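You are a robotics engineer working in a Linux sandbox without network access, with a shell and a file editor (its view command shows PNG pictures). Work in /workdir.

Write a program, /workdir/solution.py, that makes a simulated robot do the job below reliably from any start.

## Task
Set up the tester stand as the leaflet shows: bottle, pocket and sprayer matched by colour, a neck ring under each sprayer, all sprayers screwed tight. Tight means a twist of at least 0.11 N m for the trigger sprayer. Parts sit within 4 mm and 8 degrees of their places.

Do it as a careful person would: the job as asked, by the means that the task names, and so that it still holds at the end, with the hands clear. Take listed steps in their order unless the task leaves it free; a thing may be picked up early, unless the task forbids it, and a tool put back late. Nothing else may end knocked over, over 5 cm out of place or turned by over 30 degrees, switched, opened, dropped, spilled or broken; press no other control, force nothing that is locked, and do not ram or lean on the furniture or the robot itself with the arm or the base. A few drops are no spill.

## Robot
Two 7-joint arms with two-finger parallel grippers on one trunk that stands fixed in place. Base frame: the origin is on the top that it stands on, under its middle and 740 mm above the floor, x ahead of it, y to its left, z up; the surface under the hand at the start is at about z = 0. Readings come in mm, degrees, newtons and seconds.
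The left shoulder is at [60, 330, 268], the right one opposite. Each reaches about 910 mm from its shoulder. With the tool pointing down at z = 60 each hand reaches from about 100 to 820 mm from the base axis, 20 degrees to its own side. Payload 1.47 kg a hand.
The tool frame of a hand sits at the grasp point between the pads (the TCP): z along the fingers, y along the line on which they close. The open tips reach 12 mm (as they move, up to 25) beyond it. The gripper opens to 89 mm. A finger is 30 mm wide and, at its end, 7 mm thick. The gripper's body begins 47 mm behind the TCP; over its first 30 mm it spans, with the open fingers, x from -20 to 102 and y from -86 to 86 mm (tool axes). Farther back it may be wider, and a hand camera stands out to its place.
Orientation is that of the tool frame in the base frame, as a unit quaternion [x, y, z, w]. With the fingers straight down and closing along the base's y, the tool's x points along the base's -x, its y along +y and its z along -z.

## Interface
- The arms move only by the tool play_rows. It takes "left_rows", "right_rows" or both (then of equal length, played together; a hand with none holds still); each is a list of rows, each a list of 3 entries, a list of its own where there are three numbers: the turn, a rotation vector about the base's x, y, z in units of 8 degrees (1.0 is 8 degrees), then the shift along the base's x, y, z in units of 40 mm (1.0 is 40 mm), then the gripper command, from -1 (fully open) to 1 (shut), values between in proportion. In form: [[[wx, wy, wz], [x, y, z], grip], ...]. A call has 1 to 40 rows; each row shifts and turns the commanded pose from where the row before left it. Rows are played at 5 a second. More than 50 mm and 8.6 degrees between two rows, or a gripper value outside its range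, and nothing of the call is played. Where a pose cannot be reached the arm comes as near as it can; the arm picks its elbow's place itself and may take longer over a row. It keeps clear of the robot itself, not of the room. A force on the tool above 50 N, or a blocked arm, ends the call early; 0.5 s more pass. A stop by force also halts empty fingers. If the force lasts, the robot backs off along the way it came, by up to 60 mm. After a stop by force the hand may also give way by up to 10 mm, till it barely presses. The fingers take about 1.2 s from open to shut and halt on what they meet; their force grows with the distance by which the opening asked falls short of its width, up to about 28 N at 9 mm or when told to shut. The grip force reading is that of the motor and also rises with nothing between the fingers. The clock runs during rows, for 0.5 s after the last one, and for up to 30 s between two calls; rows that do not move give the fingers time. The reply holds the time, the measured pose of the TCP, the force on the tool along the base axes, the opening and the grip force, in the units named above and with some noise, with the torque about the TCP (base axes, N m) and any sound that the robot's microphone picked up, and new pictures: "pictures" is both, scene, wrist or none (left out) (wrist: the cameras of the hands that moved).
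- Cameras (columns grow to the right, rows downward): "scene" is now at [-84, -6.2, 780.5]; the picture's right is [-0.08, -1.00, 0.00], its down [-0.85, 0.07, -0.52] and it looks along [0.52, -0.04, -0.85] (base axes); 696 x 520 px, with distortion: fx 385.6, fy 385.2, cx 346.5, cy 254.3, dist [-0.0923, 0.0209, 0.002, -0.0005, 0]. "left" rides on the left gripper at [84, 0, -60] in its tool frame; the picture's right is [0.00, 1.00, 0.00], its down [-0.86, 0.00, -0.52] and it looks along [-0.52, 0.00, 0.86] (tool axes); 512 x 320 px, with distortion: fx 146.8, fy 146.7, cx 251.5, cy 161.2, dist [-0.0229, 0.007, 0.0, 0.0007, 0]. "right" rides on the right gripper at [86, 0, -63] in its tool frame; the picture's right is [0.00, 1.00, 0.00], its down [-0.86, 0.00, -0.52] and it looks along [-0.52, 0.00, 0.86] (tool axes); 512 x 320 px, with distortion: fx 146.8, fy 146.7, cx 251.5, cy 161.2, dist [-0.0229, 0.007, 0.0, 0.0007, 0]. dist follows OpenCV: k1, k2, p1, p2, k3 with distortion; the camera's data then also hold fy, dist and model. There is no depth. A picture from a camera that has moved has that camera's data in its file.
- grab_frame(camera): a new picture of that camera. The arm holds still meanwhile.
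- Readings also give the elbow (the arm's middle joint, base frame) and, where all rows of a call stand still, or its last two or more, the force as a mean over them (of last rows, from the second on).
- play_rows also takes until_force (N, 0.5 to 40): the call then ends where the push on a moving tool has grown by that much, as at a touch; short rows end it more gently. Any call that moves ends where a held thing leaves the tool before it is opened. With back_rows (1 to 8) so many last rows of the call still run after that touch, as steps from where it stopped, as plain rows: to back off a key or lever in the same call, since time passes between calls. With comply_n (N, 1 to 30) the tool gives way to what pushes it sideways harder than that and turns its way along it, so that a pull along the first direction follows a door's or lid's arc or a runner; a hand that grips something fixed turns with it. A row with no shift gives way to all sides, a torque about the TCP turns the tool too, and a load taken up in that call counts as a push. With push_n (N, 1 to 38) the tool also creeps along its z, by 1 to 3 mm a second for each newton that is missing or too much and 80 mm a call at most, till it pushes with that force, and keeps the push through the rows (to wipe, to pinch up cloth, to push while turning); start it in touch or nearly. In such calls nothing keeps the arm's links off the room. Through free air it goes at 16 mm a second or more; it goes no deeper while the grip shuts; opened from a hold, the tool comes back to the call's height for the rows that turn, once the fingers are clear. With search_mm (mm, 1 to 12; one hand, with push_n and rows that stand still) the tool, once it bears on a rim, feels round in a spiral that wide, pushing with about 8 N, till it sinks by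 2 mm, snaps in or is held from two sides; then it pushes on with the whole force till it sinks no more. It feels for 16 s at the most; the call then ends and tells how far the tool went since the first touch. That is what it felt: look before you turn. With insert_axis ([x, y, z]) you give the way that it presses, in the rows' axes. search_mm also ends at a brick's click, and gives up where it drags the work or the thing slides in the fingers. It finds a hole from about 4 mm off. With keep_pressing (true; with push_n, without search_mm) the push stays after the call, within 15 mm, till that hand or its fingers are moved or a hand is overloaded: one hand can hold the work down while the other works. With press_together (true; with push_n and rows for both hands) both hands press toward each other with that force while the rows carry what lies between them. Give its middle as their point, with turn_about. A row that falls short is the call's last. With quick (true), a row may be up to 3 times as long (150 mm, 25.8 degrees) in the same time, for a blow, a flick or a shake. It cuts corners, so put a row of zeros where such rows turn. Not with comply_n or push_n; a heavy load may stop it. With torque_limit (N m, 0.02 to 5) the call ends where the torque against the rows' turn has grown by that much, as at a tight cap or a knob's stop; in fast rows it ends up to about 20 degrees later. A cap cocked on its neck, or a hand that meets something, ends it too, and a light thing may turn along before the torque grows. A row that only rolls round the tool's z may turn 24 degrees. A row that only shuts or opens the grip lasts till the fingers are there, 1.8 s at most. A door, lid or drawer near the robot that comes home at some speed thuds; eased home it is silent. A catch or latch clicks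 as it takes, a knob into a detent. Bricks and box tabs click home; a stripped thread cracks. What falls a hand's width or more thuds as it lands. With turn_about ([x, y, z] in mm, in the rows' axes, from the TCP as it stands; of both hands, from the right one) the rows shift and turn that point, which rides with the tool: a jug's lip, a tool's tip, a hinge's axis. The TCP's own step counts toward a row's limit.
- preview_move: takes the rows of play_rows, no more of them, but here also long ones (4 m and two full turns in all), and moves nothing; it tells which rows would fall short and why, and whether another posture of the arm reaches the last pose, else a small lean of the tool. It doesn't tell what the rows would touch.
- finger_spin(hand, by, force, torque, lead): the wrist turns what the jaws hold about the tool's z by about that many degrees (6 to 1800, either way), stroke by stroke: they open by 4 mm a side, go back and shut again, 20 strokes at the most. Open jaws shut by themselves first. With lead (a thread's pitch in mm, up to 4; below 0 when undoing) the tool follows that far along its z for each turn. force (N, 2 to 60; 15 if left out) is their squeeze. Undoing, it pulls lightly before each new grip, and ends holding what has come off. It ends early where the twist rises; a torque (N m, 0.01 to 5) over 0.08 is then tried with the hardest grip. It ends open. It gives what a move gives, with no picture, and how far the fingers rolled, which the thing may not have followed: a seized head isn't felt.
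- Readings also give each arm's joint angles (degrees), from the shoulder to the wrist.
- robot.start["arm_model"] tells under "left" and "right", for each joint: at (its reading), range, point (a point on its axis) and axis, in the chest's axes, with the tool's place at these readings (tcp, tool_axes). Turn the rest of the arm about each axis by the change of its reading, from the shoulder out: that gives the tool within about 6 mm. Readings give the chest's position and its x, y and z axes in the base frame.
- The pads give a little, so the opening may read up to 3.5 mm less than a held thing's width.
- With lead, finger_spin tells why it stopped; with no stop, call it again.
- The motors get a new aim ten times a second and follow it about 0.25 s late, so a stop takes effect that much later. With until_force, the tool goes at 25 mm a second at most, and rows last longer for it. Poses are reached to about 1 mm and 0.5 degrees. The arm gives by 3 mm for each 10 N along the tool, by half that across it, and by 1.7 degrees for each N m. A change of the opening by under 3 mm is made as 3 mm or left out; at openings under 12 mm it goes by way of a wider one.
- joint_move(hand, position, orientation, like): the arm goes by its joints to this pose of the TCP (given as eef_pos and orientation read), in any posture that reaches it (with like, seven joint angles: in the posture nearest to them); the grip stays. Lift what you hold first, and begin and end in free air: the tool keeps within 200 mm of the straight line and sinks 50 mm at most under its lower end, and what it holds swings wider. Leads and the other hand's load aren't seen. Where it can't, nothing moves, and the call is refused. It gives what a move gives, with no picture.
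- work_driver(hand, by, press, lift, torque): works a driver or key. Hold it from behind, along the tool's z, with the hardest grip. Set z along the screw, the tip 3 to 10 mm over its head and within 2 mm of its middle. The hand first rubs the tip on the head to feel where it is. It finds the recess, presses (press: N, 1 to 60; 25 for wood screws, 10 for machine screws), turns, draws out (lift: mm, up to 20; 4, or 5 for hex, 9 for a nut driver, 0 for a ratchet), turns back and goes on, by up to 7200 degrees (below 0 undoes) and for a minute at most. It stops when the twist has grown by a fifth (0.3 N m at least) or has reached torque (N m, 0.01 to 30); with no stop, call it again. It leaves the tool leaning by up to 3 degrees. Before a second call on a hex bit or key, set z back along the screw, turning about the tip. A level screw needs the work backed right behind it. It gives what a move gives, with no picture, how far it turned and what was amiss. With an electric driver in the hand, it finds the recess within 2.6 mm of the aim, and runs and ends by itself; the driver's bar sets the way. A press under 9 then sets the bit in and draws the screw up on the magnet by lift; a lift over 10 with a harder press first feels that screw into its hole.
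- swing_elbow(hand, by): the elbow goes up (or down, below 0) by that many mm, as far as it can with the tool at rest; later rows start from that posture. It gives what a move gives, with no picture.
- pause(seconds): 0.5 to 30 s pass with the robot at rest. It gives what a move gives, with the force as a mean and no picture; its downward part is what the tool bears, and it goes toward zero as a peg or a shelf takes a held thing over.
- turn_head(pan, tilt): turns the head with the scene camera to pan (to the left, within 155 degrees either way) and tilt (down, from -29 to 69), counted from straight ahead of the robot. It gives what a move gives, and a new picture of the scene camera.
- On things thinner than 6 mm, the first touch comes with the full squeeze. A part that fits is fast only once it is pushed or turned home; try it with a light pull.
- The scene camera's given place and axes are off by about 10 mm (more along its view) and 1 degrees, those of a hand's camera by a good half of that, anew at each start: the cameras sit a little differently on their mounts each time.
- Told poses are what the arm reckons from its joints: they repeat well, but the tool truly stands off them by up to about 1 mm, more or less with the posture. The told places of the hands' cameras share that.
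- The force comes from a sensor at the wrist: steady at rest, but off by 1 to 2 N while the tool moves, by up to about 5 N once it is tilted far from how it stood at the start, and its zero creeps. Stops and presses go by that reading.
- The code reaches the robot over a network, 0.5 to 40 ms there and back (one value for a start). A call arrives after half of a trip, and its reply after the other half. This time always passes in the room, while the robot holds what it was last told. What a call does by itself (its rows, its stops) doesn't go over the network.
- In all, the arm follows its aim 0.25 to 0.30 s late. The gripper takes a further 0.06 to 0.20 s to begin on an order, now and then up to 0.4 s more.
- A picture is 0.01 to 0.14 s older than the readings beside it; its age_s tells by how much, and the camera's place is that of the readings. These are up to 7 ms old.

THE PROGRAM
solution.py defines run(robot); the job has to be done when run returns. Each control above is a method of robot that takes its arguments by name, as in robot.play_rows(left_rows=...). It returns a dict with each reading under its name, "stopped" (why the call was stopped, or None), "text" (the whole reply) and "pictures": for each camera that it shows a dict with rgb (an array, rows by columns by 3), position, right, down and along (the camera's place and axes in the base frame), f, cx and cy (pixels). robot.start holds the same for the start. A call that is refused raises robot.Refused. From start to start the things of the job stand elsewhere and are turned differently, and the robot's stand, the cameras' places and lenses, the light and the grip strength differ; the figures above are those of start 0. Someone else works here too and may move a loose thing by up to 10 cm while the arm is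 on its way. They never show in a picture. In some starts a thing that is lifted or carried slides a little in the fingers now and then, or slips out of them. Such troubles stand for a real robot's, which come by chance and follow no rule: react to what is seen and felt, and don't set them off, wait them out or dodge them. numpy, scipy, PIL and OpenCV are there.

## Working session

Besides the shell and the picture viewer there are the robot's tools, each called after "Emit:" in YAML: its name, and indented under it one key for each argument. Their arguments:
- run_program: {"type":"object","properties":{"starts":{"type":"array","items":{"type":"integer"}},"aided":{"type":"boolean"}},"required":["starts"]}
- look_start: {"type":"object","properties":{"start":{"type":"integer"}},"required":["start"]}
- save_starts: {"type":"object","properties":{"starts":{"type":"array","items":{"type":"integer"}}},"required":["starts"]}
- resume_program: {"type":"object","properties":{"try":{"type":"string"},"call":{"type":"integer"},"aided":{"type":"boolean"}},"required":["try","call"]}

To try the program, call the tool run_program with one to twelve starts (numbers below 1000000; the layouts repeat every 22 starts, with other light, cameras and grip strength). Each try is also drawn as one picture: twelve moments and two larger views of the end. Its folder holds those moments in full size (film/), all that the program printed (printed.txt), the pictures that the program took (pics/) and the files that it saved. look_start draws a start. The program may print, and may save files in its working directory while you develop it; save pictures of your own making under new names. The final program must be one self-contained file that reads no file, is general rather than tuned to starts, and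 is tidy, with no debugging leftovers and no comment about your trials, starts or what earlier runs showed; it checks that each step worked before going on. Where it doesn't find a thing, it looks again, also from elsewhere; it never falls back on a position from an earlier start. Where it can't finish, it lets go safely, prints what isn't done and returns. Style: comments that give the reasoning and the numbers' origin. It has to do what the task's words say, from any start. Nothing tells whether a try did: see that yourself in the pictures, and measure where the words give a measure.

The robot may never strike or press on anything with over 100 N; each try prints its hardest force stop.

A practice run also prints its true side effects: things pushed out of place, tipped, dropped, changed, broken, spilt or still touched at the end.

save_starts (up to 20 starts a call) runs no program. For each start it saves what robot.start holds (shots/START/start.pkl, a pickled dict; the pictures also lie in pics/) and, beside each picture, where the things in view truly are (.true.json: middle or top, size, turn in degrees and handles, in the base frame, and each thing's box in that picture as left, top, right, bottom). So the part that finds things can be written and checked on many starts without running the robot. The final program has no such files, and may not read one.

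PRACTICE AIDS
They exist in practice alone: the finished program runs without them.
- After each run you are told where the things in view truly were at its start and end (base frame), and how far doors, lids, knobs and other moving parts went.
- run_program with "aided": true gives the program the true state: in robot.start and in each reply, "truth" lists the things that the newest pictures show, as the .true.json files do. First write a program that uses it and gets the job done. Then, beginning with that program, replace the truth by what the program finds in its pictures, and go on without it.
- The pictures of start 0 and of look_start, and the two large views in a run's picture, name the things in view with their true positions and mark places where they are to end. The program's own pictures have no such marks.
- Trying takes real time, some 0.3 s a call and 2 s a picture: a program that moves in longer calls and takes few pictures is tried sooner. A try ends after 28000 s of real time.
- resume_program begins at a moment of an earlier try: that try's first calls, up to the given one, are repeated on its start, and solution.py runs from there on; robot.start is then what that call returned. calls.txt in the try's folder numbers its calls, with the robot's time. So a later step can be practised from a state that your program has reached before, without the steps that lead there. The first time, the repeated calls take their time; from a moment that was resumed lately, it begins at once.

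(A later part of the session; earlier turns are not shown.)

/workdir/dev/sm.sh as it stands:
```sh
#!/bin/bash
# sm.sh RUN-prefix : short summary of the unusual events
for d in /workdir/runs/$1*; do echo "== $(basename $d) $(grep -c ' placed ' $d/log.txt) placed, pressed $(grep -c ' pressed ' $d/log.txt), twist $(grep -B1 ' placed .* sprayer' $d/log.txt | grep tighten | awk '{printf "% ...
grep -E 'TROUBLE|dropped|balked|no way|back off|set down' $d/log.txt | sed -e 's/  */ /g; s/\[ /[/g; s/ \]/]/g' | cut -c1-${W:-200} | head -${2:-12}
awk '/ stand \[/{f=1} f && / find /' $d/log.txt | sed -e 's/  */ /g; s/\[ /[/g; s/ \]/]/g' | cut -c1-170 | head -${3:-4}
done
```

Emit:
run_program:
  starts: [3,6,7,10]
  aided: true

```text
start 3: the program ran to its end; ended at 1669 s after 967 calls; force stops 3, the hardest at 78 N; side effects: none; picture: runs/018_start3/film.png
truly, at the start (base frame, mm): spray bottle middle [302.0, 161.0, 80.0], turned 113.0 degrees; neck ring middle [338.0, -193.0, 9.0], turned -120.0 degrees; spray bottle middle [415.0, 324.0, 80.0], turned 88.0 degrees; neck ring middle [247.0, -269.0, 9.0], turned 94.0 degrees; spray bottle middle [443.0, 159.0, 80.0], turned 76.0 degrees; neck ring middle [170.0, -417.0, 9.0], turned -95.0 degrees; spray bottle middle [286.0, 277.0, 80.0], turned -68.0 degrees; neck ring middle [268.0, -458.0, 9.0], turned -64.0 degrees; square post middle [229.0, -108.0, 8.0], turned -81.0 degrees; tester sign middle [196.0, 289.0, 45.0], turned 66.0 degrees; trigger sprayer middle [422.0, -380.0, 96.0], turned -90.0 degrees; trigger sprayer middle [422.0, -260.0, 96.0], turned -90.0 degrees; trigger sprayer middle [405.0, -477.0, 18.0], turned -130.0 degrees; trigger sprayer middle [422.0, -320.0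, 96.0], turned -90.0 degrees; leaflet middle [677.0, 302.0, 133.0], turned -90.0 degrees
truly, at the end (base frame, mm): spray bottle middle [458.0, 8.0, 118.0], turned 87.0 degrees; neck ring middle [457.0, 8.0, 173.0], turned 0.0 degrees; spray bottle middle [458.0, -108.0, 118.0], turned 87.0 degrees; neck ring middle [458.0, -109.0, 173.0], turned 50.0 degrees; spray bottle middle [342.0, 8.0, 88.0], turned 90.0 degrees; neck ring middle [342.0, 8.0, 143.0], turned 35.0 degrees; spray bottle middle [342.0, -108.0, 88.0], turned -93.0 degrees; neck ring middle [342.0, -108.0, 143.0], turned 53.0 degrees; square post middle [400.0, -49.0, 133.0], turned -90.0 degrees; tester sign middle [400.0, -49.0, 283.0], turned 89.0 degrees; trigger sprayer middle [450.0, 8.0, 158.0], turned -90.0 degrees; trigger sprayer middle [450.0, -108.0, 158.0], turned -89.0 degrees; trigger sprayer middle [336.0, 3.0, 128.0], turned -49.0 degrees; trigger sprayer middle [334.0, -107.0, 128.0], turned -92.0 degrees

start 6: the program ran to its end; ended at 1348 s after 748 calls; force stops 0; side effects: none; picture: runs/018_start6/film.png
truly, at the start (base frame, mm): spray bottle middle [276.0, 282.0, 80.0], turned -28.0 degrees; neck ring middle [232.0, -106.0, 9.0], turned 157.0 degrees; neck ring middle [269.0, -183.0, 9.0], turned 73.0 degrees; spray bottle middle [375.0, 336.0, 80.0], turned -65.0 degrees; neck ring middle [192.0, -252.0, 9.0], turned -70.0 degrees; spray bottle middle [369.0, 446.0, 80.0], turned -104.0 degrees; neck ring middle [178.0, -363.0, 9.0], turned -145.0 degrees; square post middle [167.0, 114.0, 8.0], turned -118.0 degrees; tester sign middle [183.0, 430.0, 45.0], turned 42.0 degrees; trigger sprayer middle [372.0, -230.0, 96.0],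 turned -90.0 degrees; trigger sprayer middle [372.0, -110.0, 96.0], turned -90.0 degrees; trigger sprayer middle [304.0, -357.0, 18.0], turned -42.0 degrees; trigger sprayer middle [372.0, -170.0, 96.0], turned -90.0 degrees; leaflet middle [537.0, 550.0, 133.0], turned -94.0 degrees
truly, at the end (base frame, mm): spray bottle middle [408.0, 158.0, 118.0], turned 87.0 degrees; neck ring middle [408.0, 159.0, 173.0], turned -164.0 degrees; spray bottle middle [408.0, 42.0, 118.0], turned 87.0 degrees; neck ring middle [409.0, 42.0, 173.0], turned -5.0 degrees; spray bottle middle [292.0, 158.0, 88.0], turned -93.0 degrees; neck ring middle [292.0, 159.0, 143.0], turned -45.0 degrees; spray bottle middle [292.0, 42.0, 88.0], turned -93.0 degrees; neck ring middle [292.0, 43.0, 143.0], turned -67.0 degrees; square post middle [350.0, 100.0, 133.0], turned -90.0 degrees; tester sign middle [350.0, 100.0, 283.0], turned -90.0 degrees; trigger sprayer middle [400.0, 158.0, 158.0], turned -88.0 degrees; trigger sprayer middle [400.0, 42.0, 158.0], turned -87.0 degrees; trigger sprayer middle [284.0, 158.0, 128.0], turned -89.0 degrees; trigger sprayer middle [284.0, 42.0, 128.0], turned -87.0 degrees

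start 7: the program ran to its end; ended at 1317 s after 759 calls; force stops 0; side effects: none; picture: runs/018_start7/film.png
truly, at the start (base frame, mm): spray bottle middle [273.0, 175.0, 80.0], turned 95.0 degrees; neck ring middle [347.0, -247.0, 9.0], turned -93.0 degrees; spray bottle middle [509.0, 337.0, 80.0], turned 62.0 degrees; neck ring middle [207.0, -244.0, 9.0], turned -62.0 degrees; spray bottle middle [519.0, 103.0, 80.0], turned 139.0 degrees; neck ring middle [335.0, -392.0, 9.0], turned 170.0 degrees; spray bottle middle [402.0, 183.0, 80.0], turned 41.0 degrees; neck ring middle [153.0, -459.0, 9.0], turned 49.0 degrees; square post middle [212.0, -72.0, 8.0], turned -82.0 degrees; tester sign middle [409.0, 396.0, 45.0], turned -122.0 degrees; trigger sprayer middle [422.0, -380.0, 96.0], turned -90.0 degrees; trigger sprayer middle [452.0, -179.0, 20.0], turned -90.0 degrees; trigger sprayer middle [422.0, -440.0, 96.0], turned -90.0 degrees; trigger sprayer middle [422.0, -320.0, 96.0], turned -90.0 degrees
truly, at the end (base frame, mm): spray bottle middle [458.0, 8.0, 118.0], turned 87.0 degrees; neck ring middle [457.0, 8.0, 173.0], turned -89.0 degrees; spray bottle middle [458.0, -108.0, 118.0], turned 87.0 degrees; neck ring middle [458.0, -107.0, 173.0], turned -34.0 degrees; spray bottle middle [342.0, 8.0, 88.0], turned 90.0 degrees; neck ring middle [343.0, 8.0, 143.0], turned -27.0 degrees; spray bottle middle [342.0, -108.0, 88.0], turned 87.0 degrees; neck ring middle [343.0, -108.0, 143.0], turned 152.0 degrees; square post middle [400.0, -50.0, 133.0], turned -90.0 degrees; tester sign middle [400.0, -50.0, 283.0], turned 90.0 degrees; trigger sprayer middle [450.0, 8.0, 158.0], turned -85.0 degrees; trigger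 sprayer middle [450.0, -108.0, 158.0], turned -89.0 degrees; trigger sprayer middle [335.0, 4.0, 128.0], turned -63.0 degrees; trigger sprayer middle [334.0, -108.0, 128.0], turned -90.0 degrees

start 10: the program ran to its end; ended at 1274 s after 749 calls; force stops 0; side effects: none; picture: runs/018_start10/film.png
truly, at the start (base frame, mm): spray bottle middle [316.0, 246.0, 80.0], turned -102.0 degrees; neck ring middle [148.0, -102.0, 9.0], turned 155.0 degrees; spray bottle middle [345.0, 468.0, 80.0], turned -145.0 degrees; neck ring middle [132.0, -172.0, 9.0], turned 86.0 degrees; spray bottle middle [419.0, 267.0, 80.0], turned 43.0 degrees; neck ring middle [289.0, -201.0, 9.0], turned -170.0 degrees; spray bottle middle [449.0, 360.0, 80.0], turned 178.0 degrees; neck ring middle [217.0, -312.0, 9.0], turned -66.0 degrees; square post middle [185.0, 93.0, 8.0], turned -96.0 degrees; tester sign middle [50.0, 187.0, 45.0], turned 28.0 degrees; trigger sprayer middle [372.0, -280.0, 96.0], turned -90.0 degrees; trigger sprayer middle [557.0, 84.0, 18.0], turned 86.0 degrees; trigger sprayer middle [372.0, -340.0, 96.0], turned -90.0 degrees; trigger sprayer middle [372.0, -220.0, 96.0], turned -90.0 degrees
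truly, at the end (base frame, mm): spray bottle middle [408.0, 109.0, 118.0], turned -90.0 degrees; neck ring middle [432.0, -239.0, 135.0], turned -47.0 degrees; spray bottle middle [434.0, -239.0, 80.0], turned -75.0 degrees; neck ring middle [292.0, 107.0, 143.0], turned 82.0 degrees; spray bottle middle [292.0, 108.0, 88.0], turned 87.0 degrees; neck ring middle [408.0, 108.0, 173.0], turned 79.0 degrees; spray bottle middle [292.0, -7.0, 88.0], turned 88.0 degrees; neck ring middle [292.0, -8.0, 143.0], turned -56.0 degrees; square post middle [185.0, 93.0, 8.0], turned -96.0 degrees; tester sign middle [50.0, 187.0, 45.0], turned 28.0 degrees; trigger sprayer middle [372.0, -280.0, 96.0], turned -114.0 degrees; trigger sprayer middle [442.0, -239.0, 129.0], turned 90.0 degrees; trigger sprayer middle [284.0, 108.0, 128.0], turned -90.0 degrees; trigger sprayer middle [284.0, -8.0, 128.0], turned -89.0 degrees
Stopped: the tube missed the bottle's mouth. Not done: the green sprayer tight on its bottle; the blue sprayer tight on its bottle; the post in its socket; the sign on the post.
```

```bash
cd /workdir/dev; ./sm.sh 018
```

```text
== 018_start10 10 placed, pressed 15, twist 1076/0.16 1076/0.16  [ 63 1647s] 
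[48 1283s] TROUBLE the green sprayer tight on its bottle - the green sprayer does not go in t 1057.10
[49 1289s] back off right [25.7 10.2 64.3] 0.08
[50 1315s] TROUBLE the green sprayer tight on its bottle - the tube missed the bottle's mouth t 1077.30
[52 1339s] TROUBLE the green sprayer tight on its bottle - the tube missed the bottle's mouth t 1091.50
[54 1364s] TROUBLE the green sprayer tight on its bottle - the tube missed the bottle's mouth t 1106.90
[56 1389s] TROUBLE the green sprayer tight on its bottle - the tube missed the bottle's mouth t 1122.40
[58 1414s] TROUBLE the green sprayer tight on its bottle - the tube missed the bottle's mouth t 1137.90
[60 1447s] TROUBLE the green sprayer tight on its bottle - the tube missed the bottle's mouth t 1153.70
[62 1473s] TROUBLE the green sprayer tight on its bottle - the tube missed the bottle's mouth t 1169.10
[63 1480s] set down green sprayer [379.8 -340.3 122.5] lean 0
[63 1494s] balked right the right hand fell short
[63 1494s] back off right [8.8 -6.9 69.1] 0.01
== 018_start3 14 placed, pressed 14, twist 1078/0.17 1076/0.17 1076/0.17 1074/0.16  [ 81 1970s] 
[35 468s] TROUBLE a ring on the red bottle - the right hand did not get hold of the ring t 414.10
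[48 819s] TROUBLE the red sprayer tight on its bottle - the red sprayer did not come free t 719.50
[49 825s] back off right [47. -22.9 46.5] 21064.46
[49 845s] TROUBLE the red sprayer tight on its bottle - there is no free spot for the red sprayer t 725.30
[50 864s] back off right [49.8 -13.9 47.2] 32861.94
[50 874s] TROUBLE the red sprayer tight on its bottle - the right hand was stopped in row 5 (right hand): the force on the tool passed its limit at 78 N (the readings are from after the stop); the com
[51 878s] back off right [28.9 -63.7 -3.3] 18242.09
[51 896s] TROUBLE the red sprayer tight on its bottle - there is no free spot for the red sprayer t 759.40
[52 916s] back off right [47.5 -27.5 43.5] 12345.03
[52 923s] TROUBLE the red sprayer tight on its bottle - the right hand was stopped in row 4 (right hand): the force on the tool passed its limit at 58 N (the readings are from after the stop); the com
[53 928s] back off right [55.3 -0.7 42.9] 479.04
[53 933s] TROUBLE the red sprayer tight on its bottle - the right hand was stopped in row 4 (right hand): the force on the tool passed its limit at 60 N (the readings are from after the stop); the com
[31 424s] find green sprayer [447.4 -286.8 95.5] lean 0 [0.08 0.71 0. 0. 0. 0. 0.07 0.08] off [25.4 -26.8 -0.5]
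[37 473s] find ring [77.2 -447.6 9.] lean 0 [0.59 0.] off [-0.8 -0.6 -0.]
[38 476s] find green sprayer [428.5 -252.9 95.5] lean 0 [0.65 0.71 0. 0. 0. 0. 0. 0.] off [6.5 7.1 -0.5]
[61 1196s] find blue sprayer [422.9 -378.6 95.5] lean 0 [0. 0. 0. 0. 0.32 0.4 0. 0.] off [-1.1 2.4 -0.5]
== 018_start6 14 placed, pressed 3, twist 1074/0.16 1076/0.17 1074/0.16 1074/0.18  [ 62 1574s] 
[44 737s] set down red sprayer [525. -66.8 16.3] lean 92
== 018_start7 14 placed, pressed 6, twist 1076/0.16 1074/0.17 1076/0.18 1071/0.17  [ 60 1557s] 
```

```bash
cd /workdir; ls; ls dev; wc -l dev/s*.py; ls runs 2>/dev/null | tail; cat dev/sm.sh dev/lg.sh
```

```text
dev
pics
runs
shots
solution.py
start0
v
b1.py
b2.py
build.py
cal012.pkl
dv.py
ed.py
l1.py
lg.sh
old
s0_debug.py
s1_geom.py
s2_shapes.py
s3_view.py
s4_arm.py
s5_motion.py
s6_search.py
s7_bench.py
s8_hands.py
s9_job.py
show.py
sm.sh
t3.py
t4.py
t5.py
t6.py
t7.py
t8.py
v1.py
v2.py
v3.py
x1.py
    41 dev/s0_debug.py
   243 dev/s1_geom.py
    64 dev/s2_shapes.py
   232 dev/s3_view.py
   134 dev/s4_arm.py
   213 dev/s5_motion.py
   106 dev/s6_search.py
   295 dev/s7_bench.py
   370 dev/s8_hands.py
   293 dev/s9_job.py
    18 dev/show.py
  2009 total
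015_start0
016_start0
017_start1
017_start2
017_start4
017_start6
018_start10
018_start3
018_start6
018_start7
#!/bin/bash
# sm.sh RUN-prefix : short summary of the unusual events
for d in /workdir/runs/$1*; do echo "== $(basename $d) $(grep -c ' placed ' $d/log.txt) placed, pressed $(grep -c ' pressed ' $d/log.txt), twist $(grep -B1 ' placed .* sprayer' $d/log.txt | grep tighten | awk '{printf "%.0f/%.2f ", $(NF-2), $(NF-1)}') $(tail -1 $d/log.txt | cut -c1-12)"
grep -E 'TROUBLE|dropped|balked|no way|back off|set down' $d/log.txt | sed -e 's/  */ /g; s/\[ /[/g; s/ \]/]/g' | cut -c1-${W:-200} | head -${2:-12}
awk '/ stand \[/{f=1} f && / find /' $d/log.txt | sed -e 's/  */ /g; s/\[ /[/g; s/ \]/]/g' | cut -c1-170 | head -${3:-4}
done
#!/bin/bash
# lg.sh RUN [tail] [grep -v pattern]
grep '^\[' /workdir/runs/$1/log.txt | grep -v -E "${3:-\] find}" | sed -e 's/  */ /g; s/\[ /[/g; s/ \]/]/g' | cut -c1-${W:-170} | tail -${2:-40}
```

```bash
cd /workdir/dev; cat s9_job.py
```

```text
from s8_hands import *  #DEV

# ---------------------------------------------------------------- the job

THREADED = MOUTH - 4    # the height of a sprayer's collar on its bottle where the thread takes
# From there the seal is met after 1050 degrees; its twist grows to about 0.18 N m at the stop, at 1080.
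SEAL, TIGHT_AT, PITCH = 1050.0, 1076.0, 3.0
TIGHT = 0.155           # N m: the 0.11 asked for, the thread's own friction and the sensor's noise
CLEAR_OF_HEAD = 42.0    # an opening that passes a sprayer's head and does not reach its neighbours
SEATED = (1.5, 1.5, 0.3, 0.5, 0.5, 2)       # how far a thing that is in place may be from where it is thought
ATTEMPTS = 8

Step = collections.namedtuple('Step', 'words things host seat')


class Job:
    def __init__(self, controls):
        controls = DEBUG.wrap(controls)  #DEV
        self.robot = Robot(controls)
        self.bench = Bench(self.robot)
        self.hands = Hands(self.bench)
        self.screwed = {}       # how far each sprayer on a bottle has been turned, till it is tight
        self.failures = collections.Counter()
        DEBUG.job = self; DEBUG.restore(self)  #DEV

    # ------------------------------------------------------------ putting a thing in its place

    def line_up(self, hand, host, seat):
        """Brings the held thing over its seat on host; gives the tool's pose for the seat itself.

        Both are measured in one picture, so that most of the camera's error drops out.
        """
        bench, robot = self.bench, self.robot
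        thing, seen = bench.grips[hand][0], host.put(host.pose)
        height = ENTRY[thing.kind] + HOVER
        for _ in range(3):
            bench.travel(hand, raised(seen.pose @ seat, height) @ inverse(bench.grips[hand][1]))
            view = robot.view(hand)
            bench.measure(hand, view, IN_HAND)
            seen.pose = host.pose
            fit([view], [seen], bench.known(host), SEATED)
            miss = offset(thing, thing.pose, raised(seen.pose @ seat, height))
            DEBUG.log('  line up', host.name, seen.middle() - host.middle(), match([view], seen, bench.known(host))[0], 'miss', miss, DEBUG.off(robot, seen))  #DEV
            if miss < 4:
                break
        return seen.pose @ seat @ inverse(bench.grips[hand][1])

    def lower(self, hand, tool, force=5):
        """Goes down till it touches, at most 4 mm past tool; tells how far short of tool it ended."""
        robot = self.robot
        robot.touch(hand, raised(tool, -4), force)
        DEBUG.log('  lowered', (robot.pose(hand) - tool)[:3, 3], robot.force(hand))  #DEV
        if not robot.holds(hand):
            raise Trouble(f'the {hand} hand has lost its load')
        return (robot.pose(hand) - tool)[2, 3]

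    def feel_in(self, hand, tool, rim, enough):
        """Lowers the held thing over a rim, that high over its seat, till it is less than enough short of tool.

        Where it lands on the rim, the torque at the wrist tells on which side. A ring, collar or socket is
        then moved toward that side, a bottle or post away from it. It is lifted for that, as it would
        drag a loose bottle or post along.
        """
        robot, (thing, grip) = self.robot, self.bench.grips[hand]
        step = {'bottle': -1.6, 'post': -1.0}.get(thing.kind, 1.0)
        # The arm's give makes some 10 N of 5.5 mm. So much under its edge would swing a bottle in the fingers.
        press = 3.5 if thing.kind == 'bottle' else 5.5
        for _ in range(7):
            robot.go(hand, raised(tool, rim + 4), exact=True)
            free = robot.wrench(hand)
            rim = self.lower(hand, tool)
            if rim < enough:
                return
            landed = robot.pose(hand)
            robot.play(hand, leg(landed, raised(landed, -press)), rest=0)
            force, torque = robot.wrench(hand) - free
            pressed = robot.pose(hand)
            axis = (pressed @ grip - pressed)[:3, 3]
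            if thing.kind != 'sprayer':
                axis[2] = moved(pressed @ grip, thing.shape.corners)[:, 2].min() - pressed[2, 3]
            side = ((axis[2] * force + 1000 * np.cross(Z, torque)) / max(force[2], 1) - axis) * (1, 1, 0)
            # A pocket's bevels twist a bottle that is askew toward the way in which it fits.
            couple = torque[2] - np.cross(axis + side, force)[2] / 1000
            yaw = 2.5 * np.sign(couple) if thing.kind in ('bottle', 'post') and abs(couple) > 0.05 else 0
            DEBUG.log('  pressed', (pressed - tool)[:3, 3], force, torque, 'side', side, couple, yaw)  #DEV
            if force[2] > 2:
                middle = shift(*(landed @ grip)[:3, 3])
                tool = (shift(*unit(side) * step * (yaw == 0)) @ middle @ turn(Z, yaw) @ inverse(middle)
                        @ at((*landed[:2, 3], tool[2, 3]), tool))
                robot.go(hand, raised(landed, 2))
        robot.go(hand, raised(tool, ENTRY[thing.kind] + HOVER))
        raise Trouble(f'the {thing.name} does not go in')

    def put(self, things, host, seat):
        """Puts one of things on its seat, which is given in the host's frame."""
        bench, robot, kind = self.bench, self.robot, things[0].kind
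        goals = [host.pose @ seat @ alike for alike in ALIKE[kind]]
        for thing in things:        # what slipped out over its place may have fallen right into it
            if thing in bench.bound_for and kind != 'sprayer' and not bench.grips:
                bench.seek(thing)
                if any(apart(thing.pose, goal) < 3.5 and angle_between(thing.pose, goal) < 10 for goal in goals):
                    return bench.fixed.add(thing)
        hand, goal = self.hands.fetch(things, goals)
        thing = bench.grips[hand][0]
        bench.bound_for[thing] = goal
        DEBUG.tag = 'place'  #DEV
        tool = self.line_up(hand, host, inverse(host.pose) @ goal)
        if kind == 'sprayer':       # first the tube goes into the mouth, then the collar over the neck
            robot.go(hand, raised(tool, ENTRY[kind] + 6), exact=True)
            if self.lower(hand, raised(tool, 20), 3) > 0:
                robot.go(hand, raised(tool, ENTRY[kind] + HOVER))
                raise Trouble("the tube missed the bottle's mouth")
            self.feel_in(hand, tool, MOUTH - THREADED + 1, 2.2)
            self.screwed[thing] = 0.0
        else:
            # A thing that has slid in the fingers is seated that much sooner.
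            self.feel_in(hand, tool, ENTRY[kind] + 2, 10)
            self.hands.let_go(hand)
            self.check(hand, thing, goal)

    def check(self, hand, thing, goal):
        """Looks whether the thing is at goal, and if so counts it as placed."""
        bench = self.bench
        DEBUG.tag = 'check'  #DEV
        view, thing.pose = self.robot.view(hand), goal
        fit([view], [thing], bench.known(thing), SEATED)
        quality = match([view], thing, bench.known(thing))[0]
        DEBUG.log('placed', thing.name, thing.middle() - thing.put(goal).middle(), rotvec(thing.pose @ inverse(goal)), quality, DEBUG.off(self.robot, thing), 't', self.robot.reading['time'])  #DEV
        if quality < GONE:
            bench.forget(thing)
            raise Trouble(f'the {thing.name} is not in its place')
        bench.fixed.add(thing)

    # ------------------------------------------------------------ screwing

    def swivel(self, hand, sprayer, angle, **options):
        """Turns the gripped sprayer clockwise about its own axis; tells why it was stopped, if it was."""
        robot, axis = self.robot, shift(*sprayer.pose[:3, 3])
        start, count = robot.pose(hand), math.ceil(abs(angle) / 8)
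        poses = [axis @ turn(Z, -angle * (k + 1) / count) @ inverse(axis) @ start for k in range(count)]
        stopped = robot.play(hand, poses, **options)
        turned = angle / 2 + wrap(heading(start) - heading(robot.pose(hand)) - angle / 2)
        rise = PITCH * (max(self.screwed[sprayer], 0) - max(self.screwed[sprayer] + turned, 0)) / 360
        sprayer.pose = axis @ shift(z=rise) @ turn(Z, -turned) @ inverse(axis) @ sprayer.pose
        self.screwed[sprayer] += turned
        return stopped

    def regrip(self, hand, sprayer, sense):
        """Lets go of the head and takes it again half a turn back; it is oblong, so less will not do."""
        robot, shut = self.robot, self.robot.asked[hand]
        tool = sprayer.pose @ grasps_of('sprayer')[0].pose
        tool = max((tool @ half for half in HALF_TURNS), key=lambda pose: -pose[:3, 0] @ robot.pose(hand)[:3, 0])
        robot.open_to(hand, CLEAR_OF_HEAD)
        clear = raised(robot.pose(hand), 34)
        robot.play(hand, leg(robot.pose(hand), clear) + [clear @ turn(Z, -20 * k * sense) for k in range(1, 10)], rest=0)
        robot.go(hand, raised(tool, 34))
        robot.go(hand, tool, exact=True)
        robot.open_to(hand, shut)
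        if not robot.holds(hand):
            raise Trouble(f'the {hand} hand did not get hold of the {sprayer.name} again')

    def wind(self, hand, sprayer, up_to, **options):
        """Turns the sprayer till its count is up_to or it is stopped, in strokes as long as the wrist allows."""
        robot, sense = self.robot, np.sign(up_to - self.screwed[sprayer])
        for _ in range(12):
            tool, left = robot.pose(hand), abs(up_to - self.screwed[sprayer])
            room = max(angle for angle in range(0, 260, 20) if robot.arms[hand].track(
                robot.joints(hand), [tool @ turn(Z, part * sense) for part in range(20, angle + 1, 20)]))
            last = left + 50 <= room        # the last stroke leaves room for tightening
            stroke = left if last else min(room, left - 20)
            stopped = stroke > 0 and self.swivel(hand, sprayer, stroke * sense, **options)
            DEBUG.log('  stroke', self.screwed[sprayer], (robot.pose(hand) - sprayer.pose)[:3, 3], robot.force(hand), robot.torque(hand)[2], robot.joints(hand)[6], robot.opening(hand), (stopped or '')[:60])  #DEV
            if last or stopped:
                return
            self.regrip(hand, sprayer, sense)
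        raise Trouble(f'the {hand} wrist has no room to turn the {sprayer.name}')

    def tighten(self, hand, sprayer, zero):
        """A stop by torque backs off again, so the end is felt for in small steps; tells whether it came."""
        robot, end = self.robot, self.screwed[sprayer] + 45
        while self.screwed[sprayer] < end:
            felt = robot.torque(hand)[2] - zero
            if felt > TIGHT - 0.04:
                felt = robot.wrench(hand)[1, 2] - zero
            DEBUG.log('  tighten', self.screwed[sprayer], felt, heading(sprayer.pose))  #DEV
            if felt > TIGHT:
                return True
            if self.swivel(hand, sprayer, 7 if felt < 0.06 else 2.5):
                raise Trouble(f'the {sprayer.name} is stuck')
        return False

    def screw(self, sprayer, words):
        """Screws the sprayer tight. If that comes at the wrong count, it is cocked or askew, and is undone again."""
        bench, robot = self.bench, self.robot
        hand = next(iter(bench.grips), None) or self.hands.take([sprayer], [self.bench.bound_for[sprayer]])
        bench.known()
        del bench.grips[hand]       # from here on the bottle carries it
        zero = robot.wrench(hand)[1, 2]
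        DEBUG.log('  engaged', sprayer.pose[:3, 3], heading(sprayer.pose), zero)  #DEV
        if self.screwed[sprayer] < SEAL:
            self.wind(hand, sprayer, SEAL, push_n=4, torque_limit=0.15)
        tight = self.tighten(hand, sprayer, zero)
        if not tight:       # the thread may have taken late
            self.wind(hand, sprayer, self.screwed[sprayer] + 400, push_n=4, torque_limit=0.1)
            tight = self.tighten(hand, sprayer, zero)
        # A nozzle that is askew for the third time is left so.
        tolerance = 8 if self.failures[words] < 2 else 180
        if not tight or abs(self.screwed[sprayer] - TIGHT_AT) > tolerance:
            self.screwed[sprayer] = min(self.screwed[sprayer], TIGHT_AT)
            self.wind(hand, sprayer, -60, push_n=1)
            del self.screwed[sprayer]
            raise Trouble(f'the {sprayer.name} did not get tight with its nozzle to the front')
        robot.open_to(hand, CLEAR_OF_HEAD)
        robot.go(hand, raised(robot.pose(hand), 60))
        self.check(hand, sprayer, sprayer.pose)
        del self.screwed[sprayer]

    # ------------------------------------------------------------ the whole

    def steps(self):
        """What the leaflet still asks for, stage by stage."""
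        bench, stages = self.bench, [[], [], [], [], []]
        loose = [ring for ring in bench.rings if ring not in bench.fixed]
        for colour, bottle in bench.bottles.items():
            sprayer, place = bench.sprayers[colour], bench.stand.pose @ shift(*SEATS[colour])
            if bottle not in bench.fixed:
                stages[0].append(Step(f'the {bottle.name} in its pocket', [bottle], bench.stand, shift(*SEATS[colour])))
            if all(ring in loose or apart(ring.pose, raised(place, SHOULDER)) > 20 for ring in bench.rings):
                rings = sorted(loose, key=lambda ring: 0 if ring.pose is None else apart(ring.pose, place))
                stages[1].insert(0, Step(f'a ring on the {bottle.name}', rings, bottle, shift(z=SHOULDER)))
            if sprayer not in bench.fixed:
                # The thread takes wherever it is begun, so the nozzle is set to end up at the front.
                place = bottle.pose if bottle in bench.fixed else place
                seat = inverse(place) @ at(moved(place, Z * THREADED), bench.stand.pose) @ turn(Z, TIGHT_AT)
                stages[2].append(Step(f'the {sprayer.name} tight on its bottle', [sprayer], bottle, seat))
        if bench.post not in bench.fixed:
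            stages[3].append(Step('the post in its socket', [bench.post], bench.stand, shift(z=SOCKET_FLOOR + POST_LENGTH / 2)))
        else:       # of the poses in which it looks the same, the one that is square with the stand
            bench.post.pose = min((bench.post.pose @ alike for alike in ALIKE['post']),
                                  key=lambda pose: angle_between(pose, bench.stand.pose))
        if bench.sign not in bench.fixed:
            stages[4].append(Step('the sign on the post', [bench.sign], bench.post, shift(z=POST_LENGTH / 2 - SIGN_DEPTH)))
        return [stage for stage in stages if stage]

    def work(self):
        bench, hands = self.bench, self.hands
        bench.survey()
        while stages := self.steps():
            # What is in hand is finished first. Else a step that fails waits for the others of its stage,
            # whose things may be in its way.
            begun = [held for held, _ in bench.grips.values()] + list(self.screwed)
            step = min(stages[0], key=lambda step: (not set(begun) & set(step.things), self.failures[step.words] // 3))
            try:
                if not self.screwed:
                    self.put(step.things, step.host, step.seat)
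                if self.screwed:
                    self.screw(step.things[0], step.words)
                hands.tried.clear()
                bench.bound_for.clear()
            except Trouble as trouble:
                DEBUG.log('TROUBLE', step.words, '-', trouble, 't', self.robot.reading['time'])  #DEV
                DEBUG.tag = 'trouble'; self.robot.view('scene')  #DEV
                self.failures[step.words] += 1
                if self.failures[step.words] == ATTEMPTS:
                    raise
                with contextlib.suppress(Trouble):
                    hands.recover()

    def finish(self):
        """Puts down what is still held and takes the hands clear."""
        with contextlib.suppress(Trouble):
            self.hands.recover()
        for hand in [*self.bench.grips] * 3:
            with contextlib.suppress(Trouble):
                if hand in self.bench.grips:
                    self.hands.set_down(hand)
        for hand in HANDS:
            with contextlib.suppress(Trouble):
                if hand in self.bench.grips:        # no spot was found: straight down till it rests
                    self.robot.touch(hand, at(self.robot.pose(hand)[:3, 3] * (1, 1, 0), self.robot.pose(hand)), 3)
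                    self.hands.let_go(hand)
                self.bench.park(hand)


def run(robot):
    job = Job(robot)
    try:
        job.work()
    except Trouble as trouble:
        left = [step.words for stage in job.steps() for step in stage] if job.bench.stand.pose is not None else ['all']
        print(f'Stopped: {trouble}. Not done: {"; ".join(left)}.')
    finally:
        job.finish()
```

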